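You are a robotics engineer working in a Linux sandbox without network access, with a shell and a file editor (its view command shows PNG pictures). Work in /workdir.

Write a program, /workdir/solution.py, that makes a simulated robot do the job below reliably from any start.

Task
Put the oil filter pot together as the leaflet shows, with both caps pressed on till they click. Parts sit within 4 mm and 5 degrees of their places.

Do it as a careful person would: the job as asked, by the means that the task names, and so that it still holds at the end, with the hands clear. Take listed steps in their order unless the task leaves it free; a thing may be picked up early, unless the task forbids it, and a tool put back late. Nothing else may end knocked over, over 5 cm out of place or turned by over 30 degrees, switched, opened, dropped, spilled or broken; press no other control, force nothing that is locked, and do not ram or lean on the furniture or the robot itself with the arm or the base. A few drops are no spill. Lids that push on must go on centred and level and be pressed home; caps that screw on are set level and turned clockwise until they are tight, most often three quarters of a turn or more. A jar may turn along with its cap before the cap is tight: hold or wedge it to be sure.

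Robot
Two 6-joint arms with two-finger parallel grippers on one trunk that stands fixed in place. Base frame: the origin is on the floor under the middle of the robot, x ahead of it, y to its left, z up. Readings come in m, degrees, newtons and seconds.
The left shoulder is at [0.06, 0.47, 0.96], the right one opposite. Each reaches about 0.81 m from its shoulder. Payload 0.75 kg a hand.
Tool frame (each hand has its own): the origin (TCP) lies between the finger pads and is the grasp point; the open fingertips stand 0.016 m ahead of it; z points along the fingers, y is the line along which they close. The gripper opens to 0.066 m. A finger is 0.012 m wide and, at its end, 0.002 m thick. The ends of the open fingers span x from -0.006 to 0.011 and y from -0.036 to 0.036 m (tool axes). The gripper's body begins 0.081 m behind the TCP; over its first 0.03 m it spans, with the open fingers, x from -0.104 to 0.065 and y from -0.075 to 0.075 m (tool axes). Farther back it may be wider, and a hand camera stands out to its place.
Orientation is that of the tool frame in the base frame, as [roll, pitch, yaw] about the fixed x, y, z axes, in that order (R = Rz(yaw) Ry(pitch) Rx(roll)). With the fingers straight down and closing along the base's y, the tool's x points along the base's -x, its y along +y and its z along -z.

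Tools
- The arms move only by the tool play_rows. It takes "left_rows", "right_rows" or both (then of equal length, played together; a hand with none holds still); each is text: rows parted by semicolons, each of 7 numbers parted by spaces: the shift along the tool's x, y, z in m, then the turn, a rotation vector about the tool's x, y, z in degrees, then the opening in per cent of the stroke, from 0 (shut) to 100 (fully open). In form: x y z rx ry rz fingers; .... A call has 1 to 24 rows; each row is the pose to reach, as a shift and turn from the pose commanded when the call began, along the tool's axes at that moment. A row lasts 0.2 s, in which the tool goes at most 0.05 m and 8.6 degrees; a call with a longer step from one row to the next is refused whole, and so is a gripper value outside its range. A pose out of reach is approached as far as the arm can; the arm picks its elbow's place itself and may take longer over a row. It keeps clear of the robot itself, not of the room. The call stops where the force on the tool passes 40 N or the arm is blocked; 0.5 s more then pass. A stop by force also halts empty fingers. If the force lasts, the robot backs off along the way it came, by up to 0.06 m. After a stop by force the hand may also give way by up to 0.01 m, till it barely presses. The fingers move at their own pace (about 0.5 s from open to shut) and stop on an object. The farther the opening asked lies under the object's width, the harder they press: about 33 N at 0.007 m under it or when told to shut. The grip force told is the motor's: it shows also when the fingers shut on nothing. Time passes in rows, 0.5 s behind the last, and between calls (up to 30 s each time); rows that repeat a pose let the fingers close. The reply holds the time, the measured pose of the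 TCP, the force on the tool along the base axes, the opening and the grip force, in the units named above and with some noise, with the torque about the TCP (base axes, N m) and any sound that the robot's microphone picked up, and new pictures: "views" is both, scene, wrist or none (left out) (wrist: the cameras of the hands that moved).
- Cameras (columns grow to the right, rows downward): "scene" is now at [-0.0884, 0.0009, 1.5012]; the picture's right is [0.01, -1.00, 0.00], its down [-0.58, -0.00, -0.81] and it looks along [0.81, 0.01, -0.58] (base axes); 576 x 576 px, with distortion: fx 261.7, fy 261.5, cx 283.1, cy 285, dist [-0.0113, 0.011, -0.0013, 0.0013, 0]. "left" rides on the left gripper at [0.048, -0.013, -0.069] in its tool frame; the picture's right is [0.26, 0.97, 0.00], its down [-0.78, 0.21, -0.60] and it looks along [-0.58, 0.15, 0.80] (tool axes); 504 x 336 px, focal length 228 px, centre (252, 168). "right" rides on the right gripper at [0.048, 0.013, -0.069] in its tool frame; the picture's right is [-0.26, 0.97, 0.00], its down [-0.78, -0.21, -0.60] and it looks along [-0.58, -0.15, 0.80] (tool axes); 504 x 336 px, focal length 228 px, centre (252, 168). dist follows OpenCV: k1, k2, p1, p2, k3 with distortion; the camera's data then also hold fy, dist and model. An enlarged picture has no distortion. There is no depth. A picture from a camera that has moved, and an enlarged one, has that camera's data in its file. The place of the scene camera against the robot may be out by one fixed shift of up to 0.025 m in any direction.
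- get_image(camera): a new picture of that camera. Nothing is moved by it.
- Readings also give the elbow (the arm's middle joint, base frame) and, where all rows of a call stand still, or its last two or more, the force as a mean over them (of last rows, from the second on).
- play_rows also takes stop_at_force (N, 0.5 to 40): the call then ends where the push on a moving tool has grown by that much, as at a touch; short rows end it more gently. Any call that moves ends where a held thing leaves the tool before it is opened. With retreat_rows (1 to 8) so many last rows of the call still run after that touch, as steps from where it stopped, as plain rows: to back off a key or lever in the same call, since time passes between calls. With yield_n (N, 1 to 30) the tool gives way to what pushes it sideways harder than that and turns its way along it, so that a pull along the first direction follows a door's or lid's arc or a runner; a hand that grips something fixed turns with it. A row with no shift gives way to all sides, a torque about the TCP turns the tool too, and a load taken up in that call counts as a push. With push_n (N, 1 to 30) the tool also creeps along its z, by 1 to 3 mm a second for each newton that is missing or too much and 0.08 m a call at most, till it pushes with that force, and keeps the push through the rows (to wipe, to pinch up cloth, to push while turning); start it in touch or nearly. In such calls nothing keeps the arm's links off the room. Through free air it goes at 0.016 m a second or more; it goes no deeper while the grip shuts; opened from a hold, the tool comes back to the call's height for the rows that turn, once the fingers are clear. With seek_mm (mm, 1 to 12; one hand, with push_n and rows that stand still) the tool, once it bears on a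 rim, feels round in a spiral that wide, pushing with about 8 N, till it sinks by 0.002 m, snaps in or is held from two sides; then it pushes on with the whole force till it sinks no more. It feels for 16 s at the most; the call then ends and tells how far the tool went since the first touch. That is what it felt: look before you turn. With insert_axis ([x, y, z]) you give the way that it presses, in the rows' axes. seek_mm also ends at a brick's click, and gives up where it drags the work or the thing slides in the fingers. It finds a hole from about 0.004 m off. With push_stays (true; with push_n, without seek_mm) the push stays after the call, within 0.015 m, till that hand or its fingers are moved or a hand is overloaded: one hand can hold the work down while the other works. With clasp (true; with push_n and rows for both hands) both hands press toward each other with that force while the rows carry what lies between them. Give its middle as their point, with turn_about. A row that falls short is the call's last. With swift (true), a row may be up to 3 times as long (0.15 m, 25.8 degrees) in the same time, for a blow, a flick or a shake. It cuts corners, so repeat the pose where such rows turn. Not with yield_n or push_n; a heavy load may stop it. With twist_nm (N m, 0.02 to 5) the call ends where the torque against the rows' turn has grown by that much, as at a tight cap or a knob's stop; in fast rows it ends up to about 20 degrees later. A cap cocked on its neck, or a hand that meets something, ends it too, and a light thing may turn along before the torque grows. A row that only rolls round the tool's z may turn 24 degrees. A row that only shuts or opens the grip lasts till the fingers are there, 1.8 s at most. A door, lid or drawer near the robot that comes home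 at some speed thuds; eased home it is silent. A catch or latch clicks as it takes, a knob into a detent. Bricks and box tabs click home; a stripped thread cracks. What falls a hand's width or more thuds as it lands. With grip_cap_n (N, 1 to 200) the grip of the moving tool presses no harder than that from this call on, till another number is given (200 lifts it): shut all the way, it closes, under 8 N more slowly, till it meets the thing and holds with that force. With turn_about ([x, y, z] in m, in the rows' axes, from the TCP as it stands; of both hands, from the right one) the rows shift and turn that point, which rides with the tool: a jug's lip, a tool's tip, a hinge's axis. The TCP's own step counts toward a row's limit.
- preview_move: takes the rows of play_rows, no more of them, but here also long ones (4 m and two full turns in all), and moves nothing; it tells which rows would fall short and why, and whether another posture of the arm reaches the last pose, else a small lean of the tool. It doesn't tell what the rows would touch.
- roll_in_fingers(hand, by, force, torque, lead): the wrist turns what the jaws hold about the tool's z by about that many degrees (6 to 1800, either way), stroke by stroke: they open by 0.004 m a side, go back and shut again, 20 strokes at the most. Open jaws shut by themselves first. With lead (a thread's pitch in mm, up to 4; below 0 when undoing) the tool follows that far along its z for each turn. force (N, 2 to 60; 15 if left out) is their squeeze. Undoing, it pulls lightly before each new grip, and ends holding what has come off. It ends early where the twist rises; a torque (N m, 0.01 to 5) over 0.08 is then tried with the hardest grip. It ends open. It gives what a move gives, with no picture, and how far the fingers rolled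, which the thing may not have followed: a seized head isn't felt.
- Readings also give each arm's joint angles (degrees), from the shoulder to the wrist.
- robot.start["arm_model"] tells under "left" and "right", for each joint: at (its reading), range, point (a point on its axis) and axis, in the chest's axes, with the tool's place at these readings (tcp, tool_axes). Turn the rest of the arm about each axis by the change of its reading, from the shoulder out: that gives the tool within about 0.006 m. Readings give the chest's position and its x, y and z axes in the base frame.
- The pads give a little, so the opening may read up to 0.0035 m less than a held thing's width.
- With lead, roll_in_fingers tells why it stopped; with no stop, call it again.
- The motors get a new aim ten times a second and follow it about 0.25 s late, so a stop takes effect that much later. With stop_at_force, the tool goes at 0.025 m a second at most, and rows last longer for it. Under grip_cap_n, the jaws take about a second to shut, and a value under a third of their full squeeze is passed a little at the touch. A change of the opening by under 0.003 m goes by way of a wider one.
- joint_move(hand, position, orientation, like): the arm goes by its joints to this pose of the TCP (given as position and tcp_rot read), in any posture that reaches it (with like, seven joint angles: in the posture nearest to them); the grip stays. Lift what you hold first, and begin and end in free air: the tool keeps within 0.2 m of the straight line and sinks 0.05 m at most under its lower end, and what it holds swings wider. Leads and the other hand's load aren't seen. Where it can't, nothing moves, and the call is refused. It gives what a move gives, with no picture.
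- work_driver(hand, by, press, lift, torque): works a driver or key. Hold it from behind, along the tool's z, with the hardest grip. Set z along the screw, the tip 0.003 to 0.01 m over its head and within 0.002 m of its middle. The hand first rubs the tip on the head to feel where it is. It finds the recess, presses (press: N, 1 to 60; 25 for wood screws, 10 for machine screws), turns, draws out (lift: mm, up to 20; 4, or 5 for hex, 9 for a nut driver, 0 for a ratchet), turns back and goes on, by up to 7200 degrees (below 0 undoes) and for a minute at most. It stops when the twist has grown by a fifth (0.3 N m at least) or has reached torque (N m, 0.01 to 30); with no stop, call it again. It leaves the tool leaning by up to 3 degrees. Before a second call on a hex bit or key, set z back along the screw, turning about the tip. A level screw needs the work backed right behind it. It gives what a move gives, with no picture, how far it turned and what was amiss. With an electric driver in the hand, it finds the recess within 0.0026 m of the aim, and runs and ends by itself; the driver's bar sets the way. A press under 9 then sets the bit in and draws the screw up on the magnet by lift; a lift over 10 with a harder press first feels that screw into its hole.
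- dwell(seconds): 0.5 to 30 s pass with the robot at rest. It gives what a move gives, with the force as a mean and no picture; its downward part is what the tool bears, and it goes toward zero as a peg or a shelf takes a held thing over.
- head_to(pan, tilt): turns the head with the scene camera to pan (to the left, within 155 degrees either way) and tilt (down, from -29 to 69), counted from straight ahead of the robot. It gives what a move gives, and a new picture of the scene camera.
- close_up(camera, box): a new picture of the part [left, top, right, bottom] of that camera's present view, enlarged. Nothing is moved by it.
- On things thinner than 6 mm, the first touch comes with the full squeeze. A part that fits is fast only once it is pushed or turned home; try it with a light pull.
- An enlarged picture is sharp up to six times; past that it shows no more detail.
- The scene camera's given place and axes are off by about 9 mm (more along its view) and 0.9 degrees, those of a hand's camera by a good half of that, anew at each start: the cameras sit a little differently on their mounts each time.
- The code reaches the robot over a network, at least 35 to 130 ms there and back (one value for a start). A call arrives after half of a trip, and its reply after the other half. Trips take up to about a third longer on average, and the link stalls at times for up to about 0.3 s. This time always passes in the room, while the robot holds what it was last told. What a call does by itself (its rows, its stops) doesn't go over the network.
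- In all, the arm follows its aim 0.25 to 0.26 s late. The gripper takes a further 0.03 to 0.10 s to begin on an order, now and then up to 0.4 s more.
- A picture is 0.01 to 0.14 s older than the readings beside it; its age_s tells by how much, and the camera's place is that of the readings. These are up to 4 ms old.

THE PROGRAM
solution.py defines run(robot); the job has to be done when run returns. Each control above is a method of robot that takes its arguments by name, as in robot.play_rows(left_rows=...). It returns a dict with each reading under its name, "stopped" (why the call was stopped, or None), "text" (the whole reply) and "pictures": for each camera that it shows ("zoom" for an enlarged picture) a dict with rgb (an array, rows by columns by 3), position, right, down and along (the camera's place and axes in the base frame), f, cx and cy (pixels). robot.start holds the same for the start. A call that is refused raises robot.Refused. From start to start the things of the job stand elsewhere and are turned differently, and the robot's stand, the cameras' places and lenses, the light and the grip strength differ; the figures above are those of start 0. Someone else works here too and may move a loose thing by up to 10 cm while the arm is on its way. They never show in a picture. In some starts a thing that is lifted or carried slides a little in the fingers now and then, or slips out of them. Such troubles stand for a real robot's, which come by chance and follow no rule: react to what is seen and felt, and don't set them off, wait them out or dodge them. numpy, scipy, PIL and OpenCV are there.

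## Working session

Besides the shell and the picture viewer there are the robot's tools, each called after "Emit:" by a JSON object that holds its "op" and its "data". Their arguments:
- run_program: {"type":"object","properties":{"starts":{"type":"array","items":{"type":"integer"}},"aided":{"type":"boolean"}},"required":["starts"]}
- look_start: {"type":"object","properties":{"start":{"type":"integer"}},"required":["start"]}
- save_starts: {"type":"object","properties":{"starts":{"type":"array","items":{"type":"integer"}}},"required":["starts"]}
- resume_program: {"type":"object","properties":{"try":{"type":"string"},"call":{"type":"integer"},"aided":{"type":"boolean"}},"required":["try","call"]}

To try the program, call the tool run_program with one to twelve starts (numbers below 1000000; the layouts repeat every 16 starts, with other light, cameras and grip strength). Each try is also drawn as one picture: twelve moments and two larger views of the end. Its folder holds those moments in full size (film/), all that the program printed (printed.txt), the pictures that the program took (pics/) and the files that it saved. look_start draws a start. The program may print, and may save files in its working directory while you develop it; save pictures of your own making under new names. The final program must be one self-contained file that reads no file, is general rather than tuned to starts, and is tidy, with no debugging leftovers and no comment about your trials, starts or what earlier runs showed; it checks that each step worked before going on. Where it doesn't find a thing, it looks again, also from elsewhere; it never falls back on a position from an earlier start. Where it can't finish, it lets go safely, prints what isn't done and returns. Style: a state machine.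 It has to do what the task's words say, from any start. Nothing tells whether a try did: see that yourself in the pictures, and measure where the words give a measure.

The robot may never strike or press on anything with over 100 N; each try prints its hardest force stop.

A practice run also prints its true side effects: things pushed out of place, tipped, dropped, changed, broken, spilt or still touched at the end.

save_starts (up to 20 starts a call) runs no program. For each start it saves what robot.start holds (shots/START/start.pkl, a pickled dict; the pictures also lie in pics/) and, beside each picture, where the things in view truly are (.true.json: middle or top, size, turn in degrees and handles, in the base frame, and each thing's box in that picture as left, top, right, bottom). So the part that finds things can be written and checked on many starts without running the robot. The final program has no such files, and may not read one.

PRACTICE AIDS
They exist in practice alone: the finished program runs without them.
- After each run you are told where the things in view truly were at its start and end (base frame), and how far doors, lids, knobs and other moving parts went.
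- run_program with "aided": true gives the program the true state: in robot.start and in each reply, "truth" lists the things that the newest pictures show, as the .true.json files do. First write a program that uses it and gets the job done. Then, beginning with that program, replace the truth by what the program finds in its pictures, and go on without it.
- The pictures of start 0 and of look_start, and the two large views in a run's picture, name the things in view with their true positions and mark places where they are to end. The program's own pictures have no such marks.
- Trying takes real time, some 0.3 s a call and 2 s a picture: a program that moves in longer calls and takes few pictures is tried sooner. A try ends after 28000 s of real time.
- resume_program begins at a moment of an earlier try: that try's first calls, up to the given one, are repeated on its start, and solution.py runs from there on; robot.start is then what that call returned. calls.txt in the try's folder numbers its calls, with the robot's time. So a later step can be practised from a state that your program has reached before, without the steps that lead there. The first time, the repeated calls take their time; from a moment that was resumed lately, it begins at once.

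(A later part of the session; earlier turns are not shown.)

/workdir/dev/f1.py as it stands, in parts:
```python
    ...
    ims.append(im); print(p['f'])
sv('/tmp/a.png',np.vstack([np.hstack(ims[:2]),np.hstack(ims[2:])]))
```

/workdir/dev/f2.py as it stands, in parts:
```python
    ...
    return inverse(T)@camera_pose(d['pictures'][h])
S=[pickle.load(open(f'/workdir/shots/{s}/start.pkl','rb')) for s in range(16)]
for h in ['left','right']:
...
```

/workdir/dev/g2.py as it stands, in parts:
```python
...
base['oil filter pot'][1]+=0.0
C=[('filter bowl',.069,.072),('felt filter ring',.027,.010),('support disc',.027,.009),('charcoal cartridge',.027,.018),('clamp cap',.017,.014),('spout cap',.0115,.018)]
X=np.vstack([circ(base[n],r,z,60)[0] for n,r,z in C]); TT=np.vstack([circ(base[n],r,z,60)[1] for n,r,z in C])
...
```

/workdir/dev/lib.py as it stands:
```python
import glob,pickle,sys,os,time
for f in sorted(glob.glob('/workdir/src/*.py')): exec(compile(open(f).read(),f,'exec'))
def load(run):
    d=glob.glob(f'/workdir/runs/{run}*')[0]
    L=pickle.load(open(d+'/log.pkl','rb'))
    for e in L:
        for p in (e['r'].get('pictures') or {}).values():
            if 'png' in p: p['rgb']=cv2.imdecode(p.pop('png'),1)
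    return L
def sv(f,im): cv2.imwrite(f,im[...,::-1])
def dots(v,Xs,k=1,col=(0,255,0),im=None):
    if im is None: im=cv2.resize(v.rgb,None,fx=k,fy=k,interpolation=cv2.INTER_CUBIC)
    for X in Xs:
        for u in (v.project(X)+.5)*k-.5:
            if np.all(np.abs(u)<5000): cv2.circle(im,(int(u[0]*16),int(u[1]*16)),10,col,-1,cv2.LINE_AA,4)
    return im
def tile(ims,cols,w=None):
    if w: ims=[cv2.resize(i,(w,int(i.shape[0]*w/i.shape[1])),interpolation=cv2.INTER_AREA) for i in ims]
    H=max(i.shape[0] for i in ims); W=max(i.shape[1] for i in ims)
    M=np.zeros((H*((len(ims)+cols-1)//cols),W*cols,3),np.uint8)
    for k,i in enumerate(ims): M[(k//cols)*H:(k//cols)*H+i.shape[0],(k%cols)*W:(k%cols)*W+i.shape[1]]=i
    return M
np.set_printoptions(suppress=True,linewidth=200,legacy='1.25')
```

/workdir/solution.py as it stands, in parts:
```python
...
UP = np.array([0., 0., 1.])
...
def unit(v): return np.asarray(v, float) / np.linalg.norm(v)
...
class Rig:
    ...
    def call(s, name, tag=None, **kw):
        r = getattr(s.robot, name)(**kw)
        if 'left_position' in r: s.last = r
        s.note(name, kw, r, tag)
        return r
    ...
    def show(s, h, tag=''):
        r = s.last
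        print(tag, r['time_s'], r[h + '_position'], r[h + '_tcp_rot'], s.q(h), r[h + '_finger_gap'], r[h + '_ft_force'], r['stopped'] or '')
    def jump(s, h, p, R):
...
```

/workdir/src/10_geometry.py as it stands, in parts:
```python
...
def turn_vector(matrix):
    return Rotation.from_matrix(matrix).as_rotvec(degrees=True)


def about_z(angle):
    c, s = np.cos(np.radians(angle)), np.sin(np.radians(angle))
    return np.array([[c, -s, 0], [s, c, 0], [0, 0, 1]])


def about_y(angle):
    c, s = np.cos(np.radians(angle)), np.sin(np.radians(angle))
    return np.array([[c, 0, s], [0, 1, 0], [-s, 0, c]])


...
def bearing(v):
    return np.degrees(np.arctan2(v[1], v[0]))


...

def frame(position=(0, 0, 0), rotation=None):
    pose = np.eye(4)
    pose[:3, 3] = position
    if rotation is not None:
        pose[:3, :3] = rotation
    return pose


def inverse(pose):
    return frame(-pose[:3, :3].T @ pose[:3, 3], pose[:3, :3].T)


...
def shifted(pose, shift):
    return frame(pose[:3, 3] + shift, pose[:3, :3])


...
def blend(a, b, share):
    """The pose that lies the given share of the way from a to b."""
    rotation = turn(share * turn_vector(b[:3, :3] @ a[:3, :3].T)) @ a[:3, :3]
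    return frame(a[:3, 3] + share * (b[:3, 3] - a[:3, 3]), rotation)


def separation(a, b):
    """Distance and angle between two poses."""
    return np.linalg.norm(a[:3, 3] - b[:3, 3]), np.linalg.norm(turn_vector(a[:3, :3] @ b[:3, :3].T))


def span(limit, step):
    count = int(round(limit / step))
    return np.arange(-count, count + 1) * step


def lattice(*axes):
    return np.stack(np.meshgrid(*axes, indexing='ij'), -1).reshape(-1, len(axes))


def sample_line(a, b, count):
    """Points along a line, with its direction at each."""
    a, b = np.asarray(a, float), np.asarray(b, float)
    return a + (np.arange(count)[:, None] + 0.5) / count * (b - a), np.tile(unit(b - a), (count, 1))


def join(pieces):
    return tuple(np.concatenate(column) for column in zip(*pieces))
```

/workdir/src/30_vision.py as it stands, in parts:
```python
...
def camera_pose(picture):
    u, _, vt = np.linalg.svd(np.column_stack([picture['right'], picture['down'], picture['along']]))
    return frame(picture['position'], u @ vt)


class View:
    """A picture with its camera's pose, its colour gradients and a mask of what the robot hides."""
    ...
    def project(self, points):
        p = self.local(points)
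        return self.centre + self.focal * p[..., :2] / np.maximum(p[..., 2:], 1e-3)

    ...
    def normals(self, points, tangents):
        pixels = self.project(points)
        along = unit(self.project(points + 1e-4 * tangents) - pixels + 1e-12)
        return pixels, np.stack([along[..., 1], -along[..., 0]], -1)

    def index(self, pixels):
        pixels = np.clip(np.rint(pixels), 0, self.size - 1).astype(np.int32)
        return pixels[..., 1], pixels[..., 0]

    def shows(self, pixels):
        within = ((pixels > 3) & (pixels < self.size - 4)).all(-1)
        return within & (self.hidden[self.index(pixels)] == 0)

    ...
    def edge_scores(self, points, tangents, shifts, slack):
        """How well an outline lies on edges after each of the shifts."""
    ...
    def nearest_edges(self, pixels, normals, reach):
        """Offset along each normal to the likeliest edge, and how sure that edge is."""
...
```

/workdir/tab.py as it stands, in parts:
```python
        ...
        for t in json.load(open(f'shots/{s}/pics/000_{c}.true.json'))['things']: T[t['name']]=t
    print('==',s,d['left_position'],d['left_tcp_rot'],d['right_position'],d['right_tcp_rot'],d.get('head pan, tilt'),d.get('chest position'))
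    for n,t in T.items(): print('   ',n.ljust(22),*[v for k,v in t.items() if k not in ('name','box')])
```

```bash
cd /workdir/dev; cat > f3.py <<'E'
from lib import *
S=[pickle.load(open(f'/workdir/shots/{s}/start.pkl','rb')) for s in range(16)]
ims=[]
for s,d in enumerate(S):
    p=d['pictures']['scene']; print(s,p['rgb'].shape,p['position'],p['along'],p['f'],p['cx'],p['cy'],p.get('dist'),p.get('model'))
    if 'head pan, tilt' not in d:
        im=p['rgb'].copy(); cv2.putText(im,str(s),(10,40),0,1.3,(0,255,0),2); ims.append(im)
sv('/tmp/a.png',tile(ims,3,600))
E
python3 f3.py
```

```text
0 (576, 576, 3) [-0.0884  0.0009  1.5012] [ 0.8142  0.0061 -0.5806] 261.7 283.1 285.0 [-0.0113  0.011  -0.0013  0.0013  0.    ] radial
1 (576, 576, 3) [-0.0954  0.0096  1.4885] [ 0.7429  0.0635 -0.6664] 264.1 283.1 285.0 [-0.0113  0.011  -0.0013  0.0013  0.    ] radial
2 (576, 576, 3) [-0.4129  0.9575  1.8354] [ 0.5238 -0.6272 -0.5765] 735.6 283.1 285.0 [-0.0113  0.011  -0.0013  0.0013  0.    ] radial
3 (576, 576, 3) [-0.0965  0.0081  1.4867] [ 0.7326  0.0538 -0.6786] 251.8 283.1 285.0 [-0.0113  0.011  -0.0013  0.0013  0.    ] radial
4 (576, 576, 3) [-0.964   1.6529  1.8825] [ 0.5856 -0.7243 -0.364 ] 762.7 283.1 285.0 [-0.0113  0.011  -0.0013  0.0013  0.    ] radial
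5 (576, 576, 3) [-0.1065  0.0038  1.4723] [ 0.6357  0.0239 -0.7715] 285.3 283.1 285.0 [-0.0113  0.011  -0.0013  0.0013  0.    ] radial
6 (576, 576, 3) [-0.5606  1.0257  1.4513] [ 0.6925 -0.6664 -0.2763] 659.9 283.1 285.0 [-0.0113  0.011  -0.0013  0.0013  0.    ] radial
7 (576, 576, 3) [-0.1021 -0.0011  1.4779] [ 0.6767 -0.0065 -0.7363] 258.9 283.1 285.0 [-0.0113  0.011  -0.0013  0.0013  0.    ] radial
8 (576, 576, 3) [-0.5679  1.364   1.583 ] [ 0.5492 -0.7836 -0.2905] 762.7 283.1 285.0 [-0.0113  0.011  -0.0013  0.0013  0.    ] radial
9 (576, 576, 3) [-0.5992  1.5165  1.7099] [ 0.5188 -0.7728 -0.3655] 762.7 283.1 285.0 [-0.0113  0.011  -0.0013  0.0013  0.    ] radial
10 (576, 576, 3) [-0.3917  1.1467  1.4101] [ 0.6092 -0.7552 -0.2422] 761.2 283.1 285.0 [-0.0113  0.011  -0.0013  0.0013  0.    ] radial
11 (576, 576, 3) [-0.1084  0.0215  1.4727] [ 0.6249  0.136  -0.7687] 220.2 283.1 285.0 [-0.0113  0.011  -0.0013  0.0013  0.    ] radial
12 (576, 576, 3) [-0.0902  0.0193  1.5008] [ 0.8016  0.1323 -0.5831] 237.2 283.1 285.0 [-0.0113  0.011  -0.0013  0.0013  0.    ] radial
13 (576, 576, 3) [-0.5395  1.0467  1.3494] [ 0.7229 -0.6571 -0.2136] 666.0 283.1 285.0 [-0.0113  0.011  -0.0013  0.0013  0.    ] radial
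14 (576, 576, 3) [-0.0965 -0.0013  1.4861] [ 0.731  -0.0088 -0.6823] 242.4 283.1 285.0 [-0.0113  0.011  -0.0013  0.0013  0.    ] radial
15 (576, 576, 3) [-0.5445  1.0781  1.4819] [ 0.6784 -0.6756 -0.2887] 670.8 283.1 285.0 [-0.0113  0.011  -0.0013  0.0013  0.    ] radial
```

View /tmp/a.png

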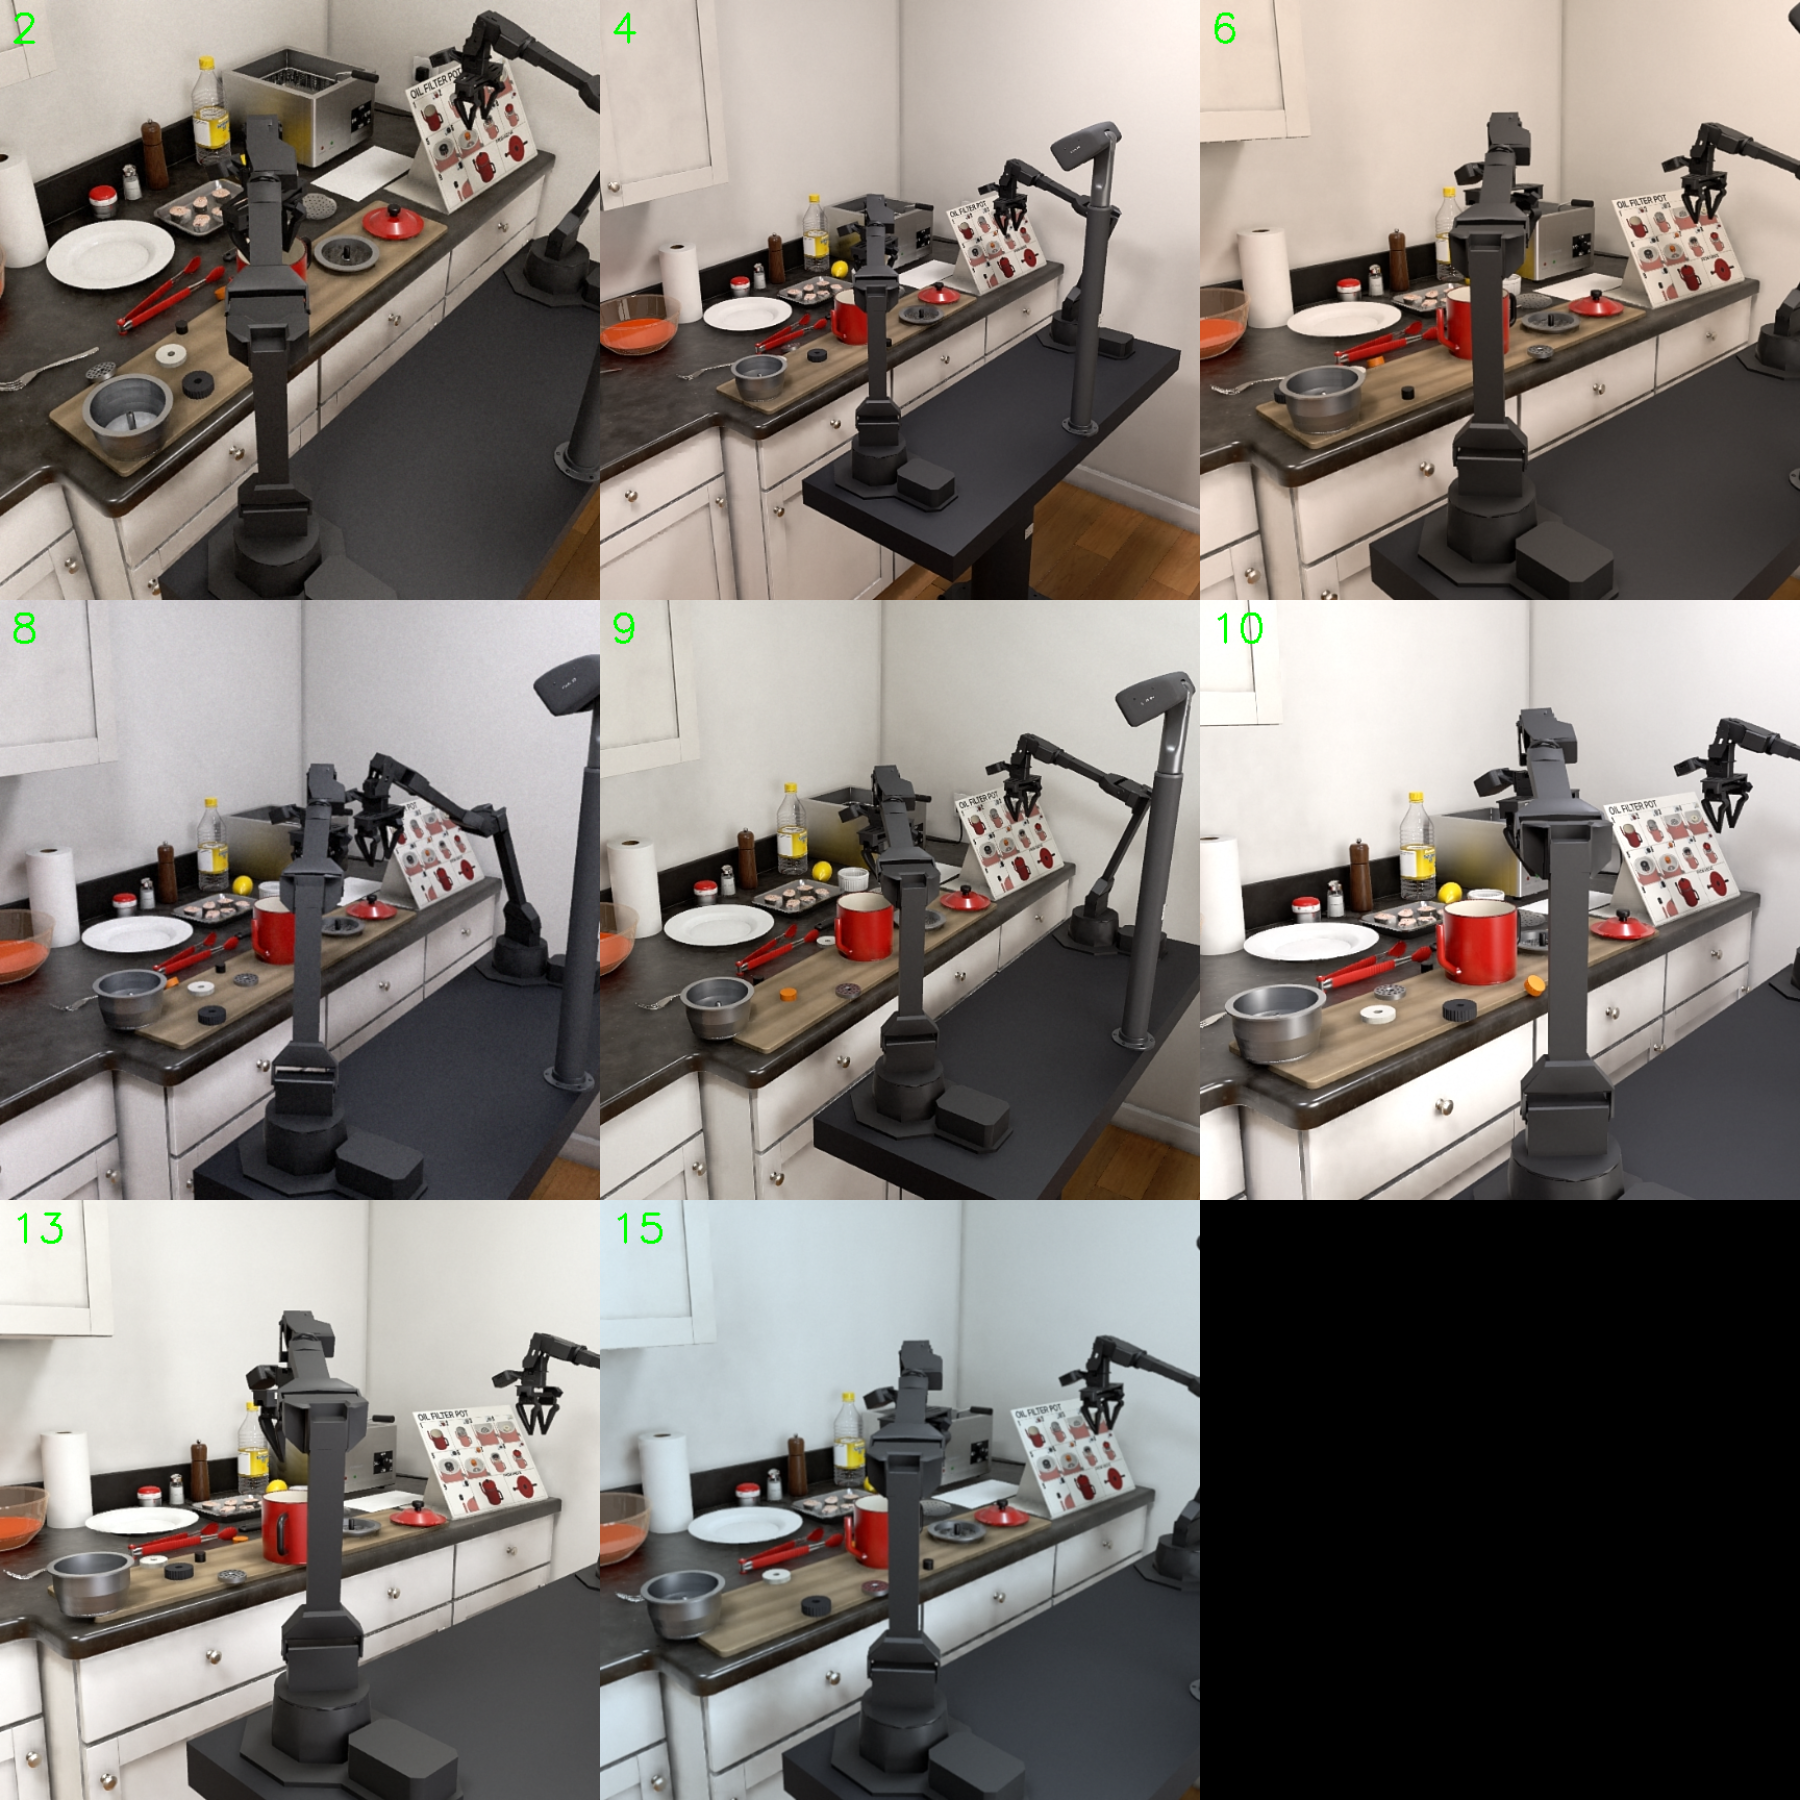

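```bash
cd /workdir
cd dev; cat > f4.py <<'E'
from lib import *
MOUNT={'left':frame([.0477,-.0126,-.0693],Rotation.from_matrix([[.2561,-.7756,-.577],[.9666,.2055,.1529],[0,-.5969,.8023]]).as_matrix()),
       'right':frame([.0477,.0126,-.0693],Rotation.from_matrix([[-.2561,-.7756,-.577],[.9666,-.2055,-.1529],[0,-.5969,.8023]]).as_matrix())}
print(Rotation.from_matrix(MOUNT['left'][:3,:3]).as_euler('xyz',degrees=True))
def lines(m,gap):
    xa,xb,ta,xc,tc,xd,td,zb=m
    P=[]
    for s in (1,-1):
        f=lambda x,t,z:np.array([x,s*(gap/2+t),z])
        P+=[sample_line(f(xa,0,.016),f(xb,0,zb),6),sample_line(f(xb,0,zb),f(xc,tc,-.02),20),sample_line(f(xa,ta,.016),f(xd,td,-.02),20)]
    return join(P)
m0=np.array([.0075,-.0025,.001,-.018,0,.02,.012,.016])
S=[pickle.load(open(f'/workdir/shots/{s}/start.pkl','rb')) for s in range(16)]
cams=[[(View.of(d['pictures'][h],MOUNT[h]),.066)] for d in S for h in ('left','right')]
L=load('007'); g=None
for e in L:
    if 'left_position' in e['r']: last=e['r']
    if e['tag']=='fing':
        h=e['kw']['camera']; p=list(e['r']['pictures'].values())[0]
        if last[h+'_finger_gap']>.03: cams[h=='right'].append((View.of(p,MOUNT[h]),last[h+'_finger_gap']))
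def obsv(vs,m,d,reach):
    o=[]
    for v,gap in vs:
        X,T=lines(m,gap); uv,n=v.normals(X-d,T); ok=v.shows(uv); k,s=v.nearest_edges(uv,n,reach*v.focal/227.5)
        o.append((v,gap,uv+k[:,None]*n,n,s*ok))
    return o
def rs(o,m,d): return np.concatenate([((v.project(lines(m,gap)[0]-d)-u)*n).sum(1)*s*227.5/v.focal for v,gap,u,n,s in o])
def joint(cams,m,D,reaches,fix=False):
    for reach in reaches:
        O=[obsv(vs,m,d,reach) for vs,d in zip(cams,D)]
        f=lambda x:np.concatenate([rs(o,x[:8],d) for o,d in zip(O,x[8:].reshape(-1,3))]+[(x[:8]-m0)/.01,(x[:1]-m0[0])/1e-5])
        x=least_squares(f,np.r_[m,np.ravel(D)],loss='cauchy',f_scale=max(.4,reach/5),x_scale=.001,max_nfev=8).x; m=x[:8]; D=x[8:].reshape(-1,3)
    return m,D
m,D=joint(cams[:1],m0,[[-.0069,.0028,.0106]],[14,10,8,6,4,3,2]); print(m.round(4),D.round(4))
D=[]
for vs in cams:
    v,gap=vs[0]; X,T=lines(m,gap); sh=lattice(span(.018,.0015),span(.018,.0015),span(.018,.0015))
    D.append(sh[v.edge_scores(X,T,-sh,2).argmax()])
m,D=joint(cams,m,D,[5,3,2]); print(m.round(5)); print((D*1000).round(1).T, D.mean(0),D.std(0))
print([round(float(np.mean(np.abs(rs(obsv(vs,m,d,3),m,d)))),2) for vs,d in zip(cams,D)])
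sv('/tmp/a.png',tile([dots(v,[lines(m,gap)[0]-d]) for vs,d in list(zip(cams,D))[:9] for v,gap in vs[-1:]],3))
E
time python3 f4.py
```

```text
[-36.64800626   0.00045091  75.1599679 ]
[ 0.0075 -0.0023  0.0028 -0.0151  0.0037  0.015   0.0188  0.0159] [[-0.0064  0.0026  0.0095]]
[ 0.00775 -0.00192  0.00231 -0.01482  0.00358  0.01526  0.01761  0.01604]
[[ -6.3  10.    1.5   1.1   2.2 -10.7  -7.8  -2.6   4.4   5.3  -1.6  -0.7  -5.8   4.5   5.9  -1.2  -5.9  -2.3   7.6  -6.8  -6.   -2.3   0.6  -2.4  -2.3   4.7  -1.8   4.5   1.1  -0.3   1.8   4.4]
 [  2.7  -0.4   2.2  -7.7   6.5   1.6  -0.   -3.6  -1.3  -4.4  -0.8  -1.1  -0.8   5.7   3.1  -0.2   3.7   2.3  -2.3  -1.2  -0.5  -4.8  -4.6   3.2   0.1   2.8   4.5   5.6   2.2   1.    9.2  -1.8]
 [  9.3  -7.5  -1.2  12.5   6.3   6.4   5.4  10.9  -0.  -10.7   1.2   7.9  10.9  -6.3 -17.7   0.5   3.   -3.2  -8.7   2.3   7.7  10.7   0.5  -1.7  -0.1 -11.2   9.2 -11.2   0.5  -2.    4.6   0. ]] [-0.00022379  0.00065437  0.00088572] [0.00480288 0.00360064 0.00748714]
[0.23, 0.22, 0.41, 0.31, 0.31, 0.25, 0.17, 0.14, 0.15, 0.18, 0.16, 0.17, 0.28, 0.62, 0.58, 0.54, 0.35, 0.09, 0.23, 0.16, 0.34, 0.17, 0.31, 0.24, 0.11, 0.14, 0.37, 0.56, 0.24, 0.2, 0.16, 0.16]
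real	0m32.004s
user	0m26.692s
sys	0m6.947s
```

View /tmp/a.png

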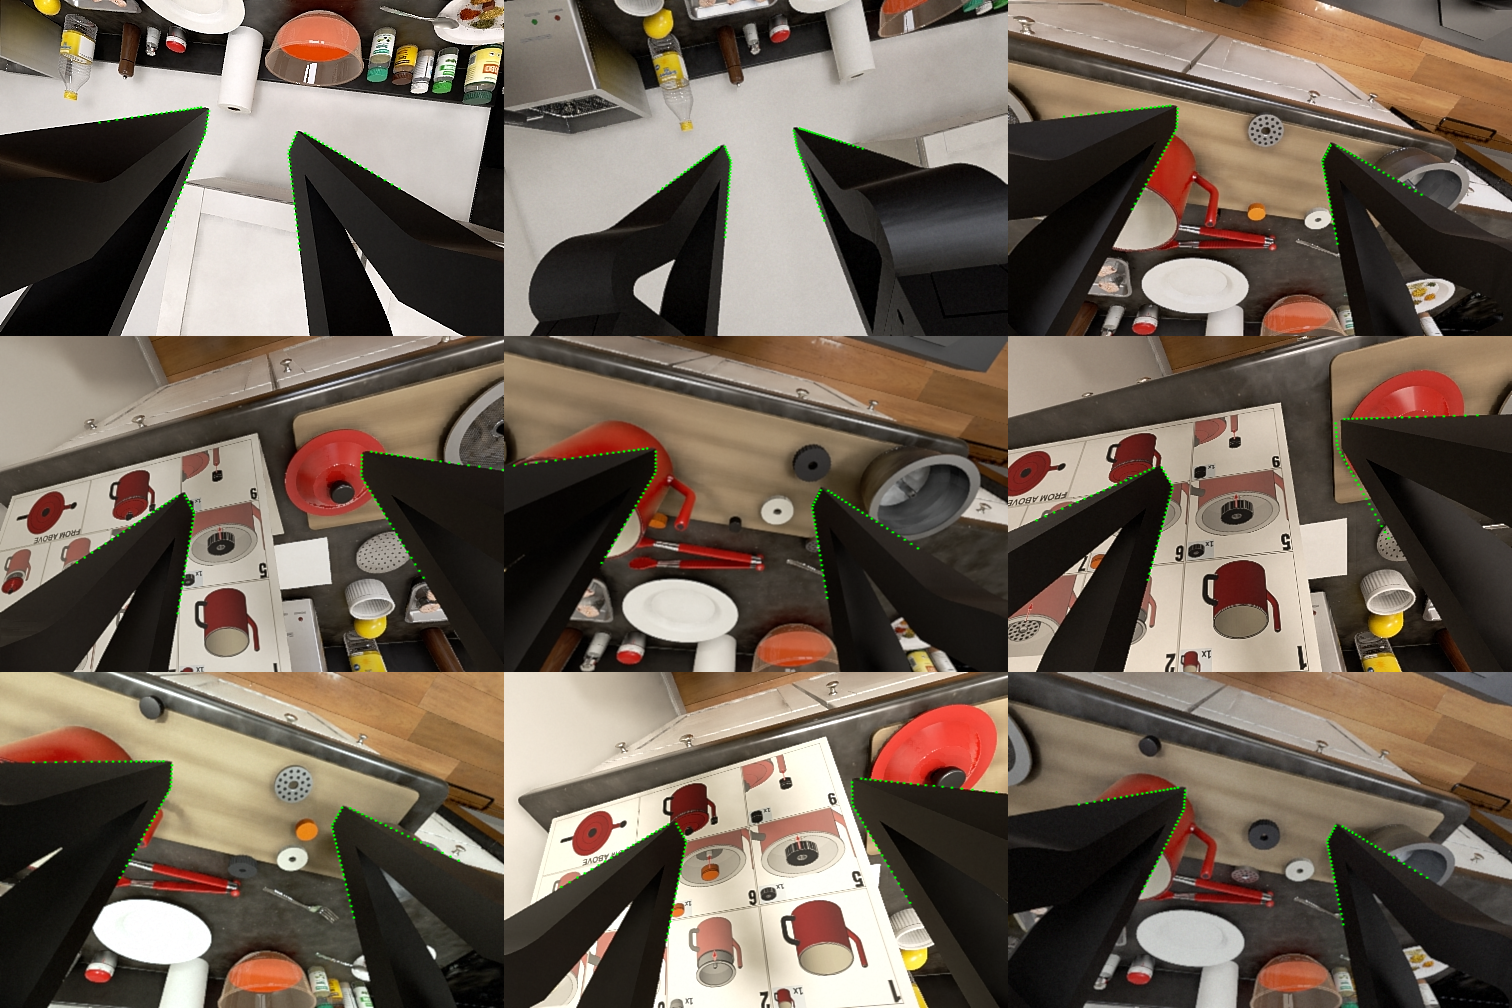

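```bash
cd /workdir/src; cat > 20_shapes.py <<'E'


# ---------------------------------------------------------------- shapes of the parts and of the hands

class Shape:
    """A turned body, given in mm from the middle of its foot.

    profile is its section as (radius, height), rims are its circular edges, walls its upright cylinder faces as
    (radius, bottom, top), and tubes what sticks out of it as (from, to, radius).
    """

    CELL, BORDER = 0.5 * MM, 0.06

    def __init__(self, profile, rims, walls=(), tubes=()):
        profile = np.array(profile) * MM
        self.radius, self.height = profile.max(0)
        self.rims = np.array(rims) * MM
        self.tubes = [(np.array(a) * MM, np.array(b) * MM, r * MM) for a, b, r in tubes]
        self.sides = [(UP * low * MM, UP * high * MM, r * MM) for r, low, high in walls] + self.tubes
        self.extent = max([self.radius] + [np.hypot(*b[:2]) + r for _, b, r in self.tubes])
        cells = (np.array([self.height + 2 * self.BORDER, self.radius + self.BORDER]) / self.CELL).astype(int)
        solid = np.zeros(cells, np.uint8)
        cv2.fillPoly(solid, [np.rint((profile + [0, self.BORDER]) / self.CELL).astype(np.int32)], 1)
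        outside, inside = (cv2.distanceTransform(m, cv2.DIST_L2, 5) for m in (1 - solid, solid))
        self.depths = (outside - np.maximum(inside - 1, 0)) * self.CELL

    def distance(self, points):
        """Signed distance of points in the body's frame from its surface, true up to BORDER."""
        rows, columns = self.depths.shape
        row = np.clip(np.rint((points[..., 2] + self.BORDER) / self.CELL), 0, rows - 1).astype(int)
        column = np.clip(np.rint(np.hypot(points[..., 0], points[..., 1]) / self.CELL), 0, columns - 1).astype(int)
        distance = self.depths[row, column]
        for a, b, radius in self.tubes:
            share = np.clip((points - a) @ (b - a) / ((b - a) @ (b - a)), 0, 1)
            distance = np.minimum(distance, np.linalg.norm(points - a - share[..., None] * (b - a), axis=-1) - radius)
        return distance

    def blocks(self, points, eye, slack):
        """Which points the body hides from an eye, all in the body's frame."""
        rays, ball = unit(eye - points), np.hypot(self.extent, self.height / 2)
        to_middle = UP * self.height / 2 - points
        nearest = (to_middle * rays).sum(1)
        near = (to_middle ** 2).sum(1) - nearest ** 2 < ball ** 2
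        steps = np.clip(nearest[near, None] + span(ball, 1.2 * MM), 0, np.linalg.norm(eye - points[near], axis=1)[:, None])
        blocked = np.zeros(len(points), bool)
        blocked[near] = (self.distance(points[near, None] + steps[..., None] * rays[near, None]) < slack).any(1)
        return blocked

    def edges(self, eye, spacing):
        """Points on the rims and on the outlines of the round faces as seen from an eye, with their directions."""
        pieces = []
        for radius, height in self.rims:
            angles = np.linspace(0, 2 * np.pi, int(np.clip(2 * np.pi * radius / spacing, 12, 100)), endpoint=False)
            c, s = np.cos(angles), np.sin(angles)
            pieces.append((np.column_stack([radius * c, radius * s, height + 0 * c]), np.column_stack([-s, c, 0 * c])))
        for a, b, radius in self.sides:
            axis = unit(b - a)
            toward = eye - a - (eye - a) @ axis * axis
            cosine = radius / np.linalg.norm(toward)
            count = int(min(np.linalg.norm(np.cross(b - a, unit(eye - a))) / spacing, 15))
            for side in (1, -1) if cosine < 0.9 and count else ():
                out = radius * (cosine * unit(toward) + side * np.sqrt(1 - cosine ** 2) * np.cross(axis, unit(toward)))
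                pieces.append(sample_line(a + out, b + out, count))
        points, tangents = join(pieces)
        free = ~self.blocks(points, eye, -0.4 * MM)
        return points[free], tangents[free]


def ring(height, hole=7.0):
    return Shape([(hole, 0), (27, 0), (27, height), (hole, height)], [(27, height), (27, 0), (hole, height)],
                 [(27, 0, height)])


def cap(radius, height):
    return Shape([(0, 0), (radius, 0), (radius, height), (0, height)], [(radius, height), (radius, 0)],
                 [(radius, 0, height)])


SHAPES = {
    'pot': Shape([(0, 0), (65, 0), (65, 125), (62, 125), (62, 3), (0, 3)], [(62, 124), (66, 123.5), (65, 1)],
                 [(65, 5, 118)]),
    'bowl': Shape([(0, 0), (53, 0), (60, 34), (60, 69), (69, 69), (69, 72), (58.4, 72), (58.4, 34), (51, 3), (5.5, 3),
                   (5.5, 52.5), (0, 52.5)], [(69, 72), (58.4, 72)]),
    'support disc': ring(9),
    'felt ring': ring(10),
    'cartridge': ring(18),
    'clamp cap': cap(17, 14),
    'strainer': Shape([(0, 0), (53, 0), (57, 13.5), (69, 13.5), (69, 16.5), (54.4, 16.5), (51, 2), (6, 2), (6, 30),
                       (0, 30)], [(69, 16.5), (54.4, 16.5)]),
    'lid': Shape([(0, 0), (53, 0), (53, 7), (69, 7), (69, 10), (53.6, 10), (34, 30), (8, 33), (8, 39), (14.5, 39),
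                  (14.5, 51), (0, 51)], [(69, 10), (53.6, 10), (14.4, 49)]),
    'spout cap': cap(11.5, 18),
}

# A finger's sections in the tool frame: z, least and most x, and how far its two faces lie outside the opening.
FINGER = np.array([(16, -2, 8, 0, 2.5), (-20, -15, 21, 2, 17.6), (-35, -22, 28, 3, 23), (-46, -29, 35, 4, 27),
                   (-64, -29, 35, 4, 28), (-81, -16, 22, 4, 28)]) * MM
# The boxes of the hand's body: rail, camera, housing and wrist.
HAND_BOXES = np.array([[(-30, 35), (-75, 75), (-112, -81)], [(36, 65), (-27, 27), (-88, -58)],
                       [(-104, -45), (-25, 25), (-145, -81)], [(-40, 40), (-40, 40), (-230, -112)]]) * MM
PINCH_X, TIP_Z = 2.8 * MM, 16 * MM


def finger_corners(gap, side):
    """The four corners of each section of one finger."""
    return np.array([[(x, side * (gap / 2 + t), z) for x, t in ((x0, t0), (x1, t0), (x1, t1), (x0, t1))]
                     for z, x0, x1, t0, t1 in FINGER])


def finger_outline(gap):
    """The straight edges by which the hand's camera sees the fingertips."""
    pieces = []
    for side in (1, -1):
        near, far, inner, corner, outer = np.array(
            [(7.7, 0, 16), (-2, 0, 16), (-14.8, 3.6, -20), (7.7, 2.3, 16), (15.3, 17.6, -20)]) * MM + [0, gap / 2, 0]
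        flip = np.array([1, side, 1])
        pieces += [sample_line(a * flip, b * flip, n) for a, b, n in ((near, far, 8), (far, inner, 20), (corner, outer, 20))]
    return join(pieces)


def hand_pieces(gap):
    """The hand as convex bodies, each given by its corners."""
    fingers = [finger_corners(gap, side) for side in (1, -1)]
    return [f[i:i + 2].reshape(-1, 3) for f in fingers for i in range(len(f) - 1)] + [lattice(*box) for box in HAND_BOXES]
E
cat > 40_arm.py <<'E'


# ---------------------------------------------------------------- the arms

UPPER_ARM, FOREARM, WRIST_TO_TCP, CRANK = 0.3059, 0.3, 0.1997, 11.31
STROKE = 0.066
JOINT_LIMITS = np.array([(-172, -100, CRANK + 20, -172, 5, -172), (172, 68, 170, 172, 124, 172)])


def tool_rotation(azimuth, lean):
    """Fingers down, leaning toward the azimuth, with the camera on the opposite side."""
    return about_z(azimuth) @ about_y(180 - lean)


class Arm:
    """One arm. Poses are true ones: the errors of the joint readings and of the camera's mount are allowed for."""

    def __init__(self, robot, side):
        self.robot, self.side = robot, side
        self.sign = -1 if side == 'left' else 1
        self.shoulder = np.array([0.06, -0.47 * self.sign, 0.96])
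        self.reply = robot.start
        self.aim = self.reading
        self.given_mount = inverse(self.reading) @ camera_pose(robot.start['pictures'][side])
        self.mount = self.given_mount
        self.errors = np.zeros(9)
        self.opening = STROKE

    # -- kinematics

    def forward(self, joints):
        """The tool's pose and the elbow's place at these joint angles."""
        waist = about_z(self.sign * joints[0])
        elbow = self.shoulder + waist @ about_y(joints[1] + CRANK)[:, 2] * UPPER_ARM
        forearm = waist @ about_y(joints[1] + joints[2])
        tool = forearm @ about_z(self.sign * joints[3]) @ about_y(joints[4]) @ about_z(self.sign * joints[5])
        return frame(elbow + forearm[:, 2] * FOREARM + tool[:, 2] * WRIST_TO_TCP, tool), elbow

    def solve(self, pose):
        """Joint angles for a tool pose; out of reach, the elbow comes out straight."""
        wrist = pose[:3, 3] - WRIST_TO_TCP * pose[:3, 2] - self.shoulder
        span_ = min(np.linalg.norm(wrist), UPPER_ARM + FOREARM - 1e-6)
        line = np.degrees(np.arctan2(np.hypot(*wrist[:2]), wrist[2]))
        upper, fore = (np.degrees(np.arccos(np.clip((a * a + span_ ** 2 - b * b) / (2 * a * span_), -1, 1)))
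                       for a, b in ((UPPER_ARM, FOREARM), (FOREARM, UPPER_ARM)))
        m = (about_z(bearing(wrist)) @ about_y(line + fore)).T @ pose[:3, :3]
        return np.array([self.sign * bearing(wrist), line - upper - CRANK, upper + fore + CRANK,
                         self.sign * bearing(m[:2, 2]), np.degrees(np.arccos(np.clip(m[2, 2], -1, 1))),
                         self.sign * bearing((-m[2, 0], m[2, 1]))])

    def true_pose(self, joints, errors=None):
        errors = self.errors if errors is None else errors
        return shifted(self.forward(joints + errors[:6])[0], errors[6:])

    def joints_for(self, pose):
        """The joint readings at which the tool truly has this pose."""
        return self.solve(shifted(pose, -self.errors[6:])) - self.errors[:6]

    def leeway(self, pose):
        """How many degrees the joints stay inside their limits at this pose."""
        joints = self.joints_for(pose)
        stretch = joints[2] + min(self.errors[2], 0) - JOINT_LIMITS[0, 2]
        return min((joints - JOINT_LIMITS[0]).min(), (JOINT_LIMITS[1] - joints).min(), stretch)

    # -- readings

    @property
    def reading(self):
        rotation = Rotation.from_euler('xyz', self.reply[f'{self.side}_tcp_rot'], degrees=True).as_matrix()
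        return frame(self.reply[f'{self.side}_position'], rotation)

    @property
    def pose(self):
        return self.true_pose(self.solve(self.reading))

    @property
    def gap(self):
        return self.reply[f'{self.side}_finger_gap']

    def joints_at(self, picture):
        return self.solve(camera_pose(picture) @ inverse(self.given_mount))

    # -- motion

    def send(self, control, **arguments):
        self.reply = getattr(self.robot, control)(**arguments)
        if self.reply['stopped']:
            self.aim = self.reading
        return self.reply

    def play(self, aims, **options):
        """Go through these aims, which are poses as the readings give them, one row each."""
        for first in range(0, len(aims), 24):
            base, rows = inverse(self.aim), []
            for self.aim in aims[first:first + 24]:
                step = base @ self.aim
                numbers = (*step[:3, 3], *turn_vector(step[:3, :3]), 100 * self.opening / STROKE)
                rows.append(' '.join(f'{n:.5f}' for n in numbers))
            if self.send('play_rows', **{f'{self.side}_rows': '; '.join(rows)}, **options)['stopped']:
                break
        return self.reply['stopped']

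    def swing(self, joints, pace=1.0):
        """Move all joints evenly to these readings."""
        start = self.solve(self.aim)
        shares = np.linspace(0, 1, 41)
        way = [self.forward(start + s * (joints - start))[0] for s in shares]
        rows = sum(max(d / 0.04, a / 7.5) for d, a in map(separation, way, way[1:])) / pace
        count = int(np.ceil(rows * 1.1)) + 1
        return self.play([self.forward(start + (k + 1) / count * (joints - start))[0] for k in range(count)])

    def slide(self, aim, speed=0.1, **options):
        """Move the aim along a straight line."""
        distance, angle = separation(self.aim, aim)
        count = int(np.ceil(max(distance / (0.2 * speed), angle / 6, 1)))
        return self.play([blend(self.aim, aim, (k + 1) / count) for k in range(count)], **options)

    def aim_for(self, pose):
        return self.forward(self.joints_for(pose))[0]
E
cd ../dev; cat > devrun.py <<'E'


# ---- development wrapper (not part of the final program)
import pickle as _pickle
class Recorder:
    def __init__(s, robot):
        s._r = robot; s.start = robot.start; s.Refused = robot.Refused; s.log = []; s.truth = {}; s.tag = None
        s._note('start', {}, robot.start)
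    def _note(s, name, kw, r):
        for t in r.get('truth') or []: s.truth[t['name']] = t
        r = dict(r); r['pictures'] = {c: {**{k: v for k, v in p.items() if k != 'rgb'}, 'png': cv2.imencode('.png', p['rgb'])[1]} for c, p in (r.get('pictures') or {}).items()}
        s.log.append(dict(name=name, kw=kw, r=r, tag=s.tag))
    def __getattr__(s, name):
        def call(**kw):
            r = getattr(s._r, name)(**kw); s._note(name, kw, r); return r
        return call
    def save(s): _pickle.dump(s.log, open('log.pkl', 'wb'))
_run = run
def run(robot):
    rec = Recorder(robot)
    try: _run(rec)
    finally: rec.save()
E
cat > mk.sh <<'E'
#!/bin/bash
cd /workdir; cat src/*.py "$@" dev/devrun.py > solution.py; python3 -c "import ast;ast.parse(open('solution.py').read())"
E
cat > e3.py <<'E'

def run(robot):
    A = {h: Arm(robot, h) for h in ('left', 'right')}
    views = {'left': [(0.34, 0.50, 1.30, -15, 65), (0.30, 0.50, 1.17, 0, 5), (0.36, 0.30, 1.17, -50, 10), (0.33, 0.16, 1.17, 0, 10), (0.46, 0.30, 1.15, -100, 5), (0.44, 0.40, 1.14, 80, 0), (0.47, 0.16, 1.15, -20, 25), (0.46, 0.5, 1.15, 160, -20)],
             'right': [(0.30, -0.42, 1.32, 20, 65), (0.29, -0.34, 1.2, 0, 5), (0.33, -0.14, 1.18, 10, 10), (0.40, -0.20, 1.16, 100, 10), (0.42, -0.2, 1.16, -70, 0), (0.36, -0.08, 1.16, 60, 20)]}
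    for h, a in A.items():
        p = frame(views[h][0][:3], tool_rotation(*views[h][0][3:])); a.swing(a.joints_for(p))
        robot.tag = 'fingers'; robot.get_image(camera=h); robot.close_up(camera=h, box=[102, 30, 402, 230])
    for h, a in A.items():
        for k, v in enumerate(views[h][1:] + views[h][:1]):
            p = frame(v[:3], tool_rotation(*v[3:])); robot.tag = None
            st = a.swing(a.joints_for(p))
            if st or a.leeway(p) < 0: print(h, k, st, a.leeway(p), a.joints_for(p).round())
            robot.tag = 'survey'
            if k < len(views[h]) - 1: robot.get_image(camera=h)
E
./mk.sh dev/e3.py; python3 - <<'E'
from lib import *
import re
src=open('e3.py').read(); views=eval(src[src.index("{'left': [("):src.index("\n    for h, a")])
class R: start=pickle.load(open('../shots/0/start.pkl','rb'))
for h in views:
    a=Arm(R,h)
    for v in views[h]:
        p=frame(v[:3],tool_rotation(*v[3:])); print(h,v,a.joints_for(p).round(),round(a.leeway(p)),np.abs(a.forward(a.solve(p))[0]-p).max()<1e-6)
E
```

```text
left (0.34, 0.5, 1.3, -15, 65) [-36. -37.  97.  47.  73. -45.] 51 True
left (0.3, 0.5, 1.17, 0, 5) [ -8. -22.  91.   1. 106.  -7.] 18 True
left (0.36, 0.3, 1.17, -50, 10) [ 27.  -6.  76.   4. 101. -22.] 23 True
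left (0.33, 0.16, 1.17, 0, 10) [ 53.  11.  55.  -8. 108.  50.] 16 True
left (0.46, 0.3, 1.15, -100, 5) [ 21.  20.  45.   5. 114. -77.] 10 True
left (0.44, 0.4, 1.14, 80, 0) [ 10.   8.  65.  -0. 108.  90.] 16 True
left (0.47, 0.16, 1.15, -20, 25) [40. 19. 50. -8. 87. 19.] 19 True
left (0.46, 0.5, 1.15, 160, -20) [ -9.  -2.  77.  10.  87. 152.] 20 True
right (0.3, -0.42, 1.32, 20, 65) [-10. -44.  95.  29.  69. -25.] 55 True
right (0.29, -0.34, 1.2, 0, 5) [ 31. -15.  78.  -3. 112.  30.] 12 True
right (0.33, -0.14, 1.18, 10, 10) [ 54.  15.  46.  -7. 111.  41.] 13 True
right (0.4, -0.2, 1.16, 100, 10) [ 34.  18.  47.  10. 111. -62.] 13 True
right (0.42, -0.2, 1.16, -70, 0) [ 37.  31.  25.  -0. 125. 107.] -7 True
right (0.36, -0.08, 1.16, 60, 20) [51. 18. 48.  3. 94. -8.] 17 True
```

```bash
cd /workdir/dev; sed -i 's/(0.42, -0.2, 1.16, -70, 0)/(0.38, -0.24, 1.16, -70, 0)/' e3.py; ./mk.sh dev/e3.py
```

```text
(no output)
```

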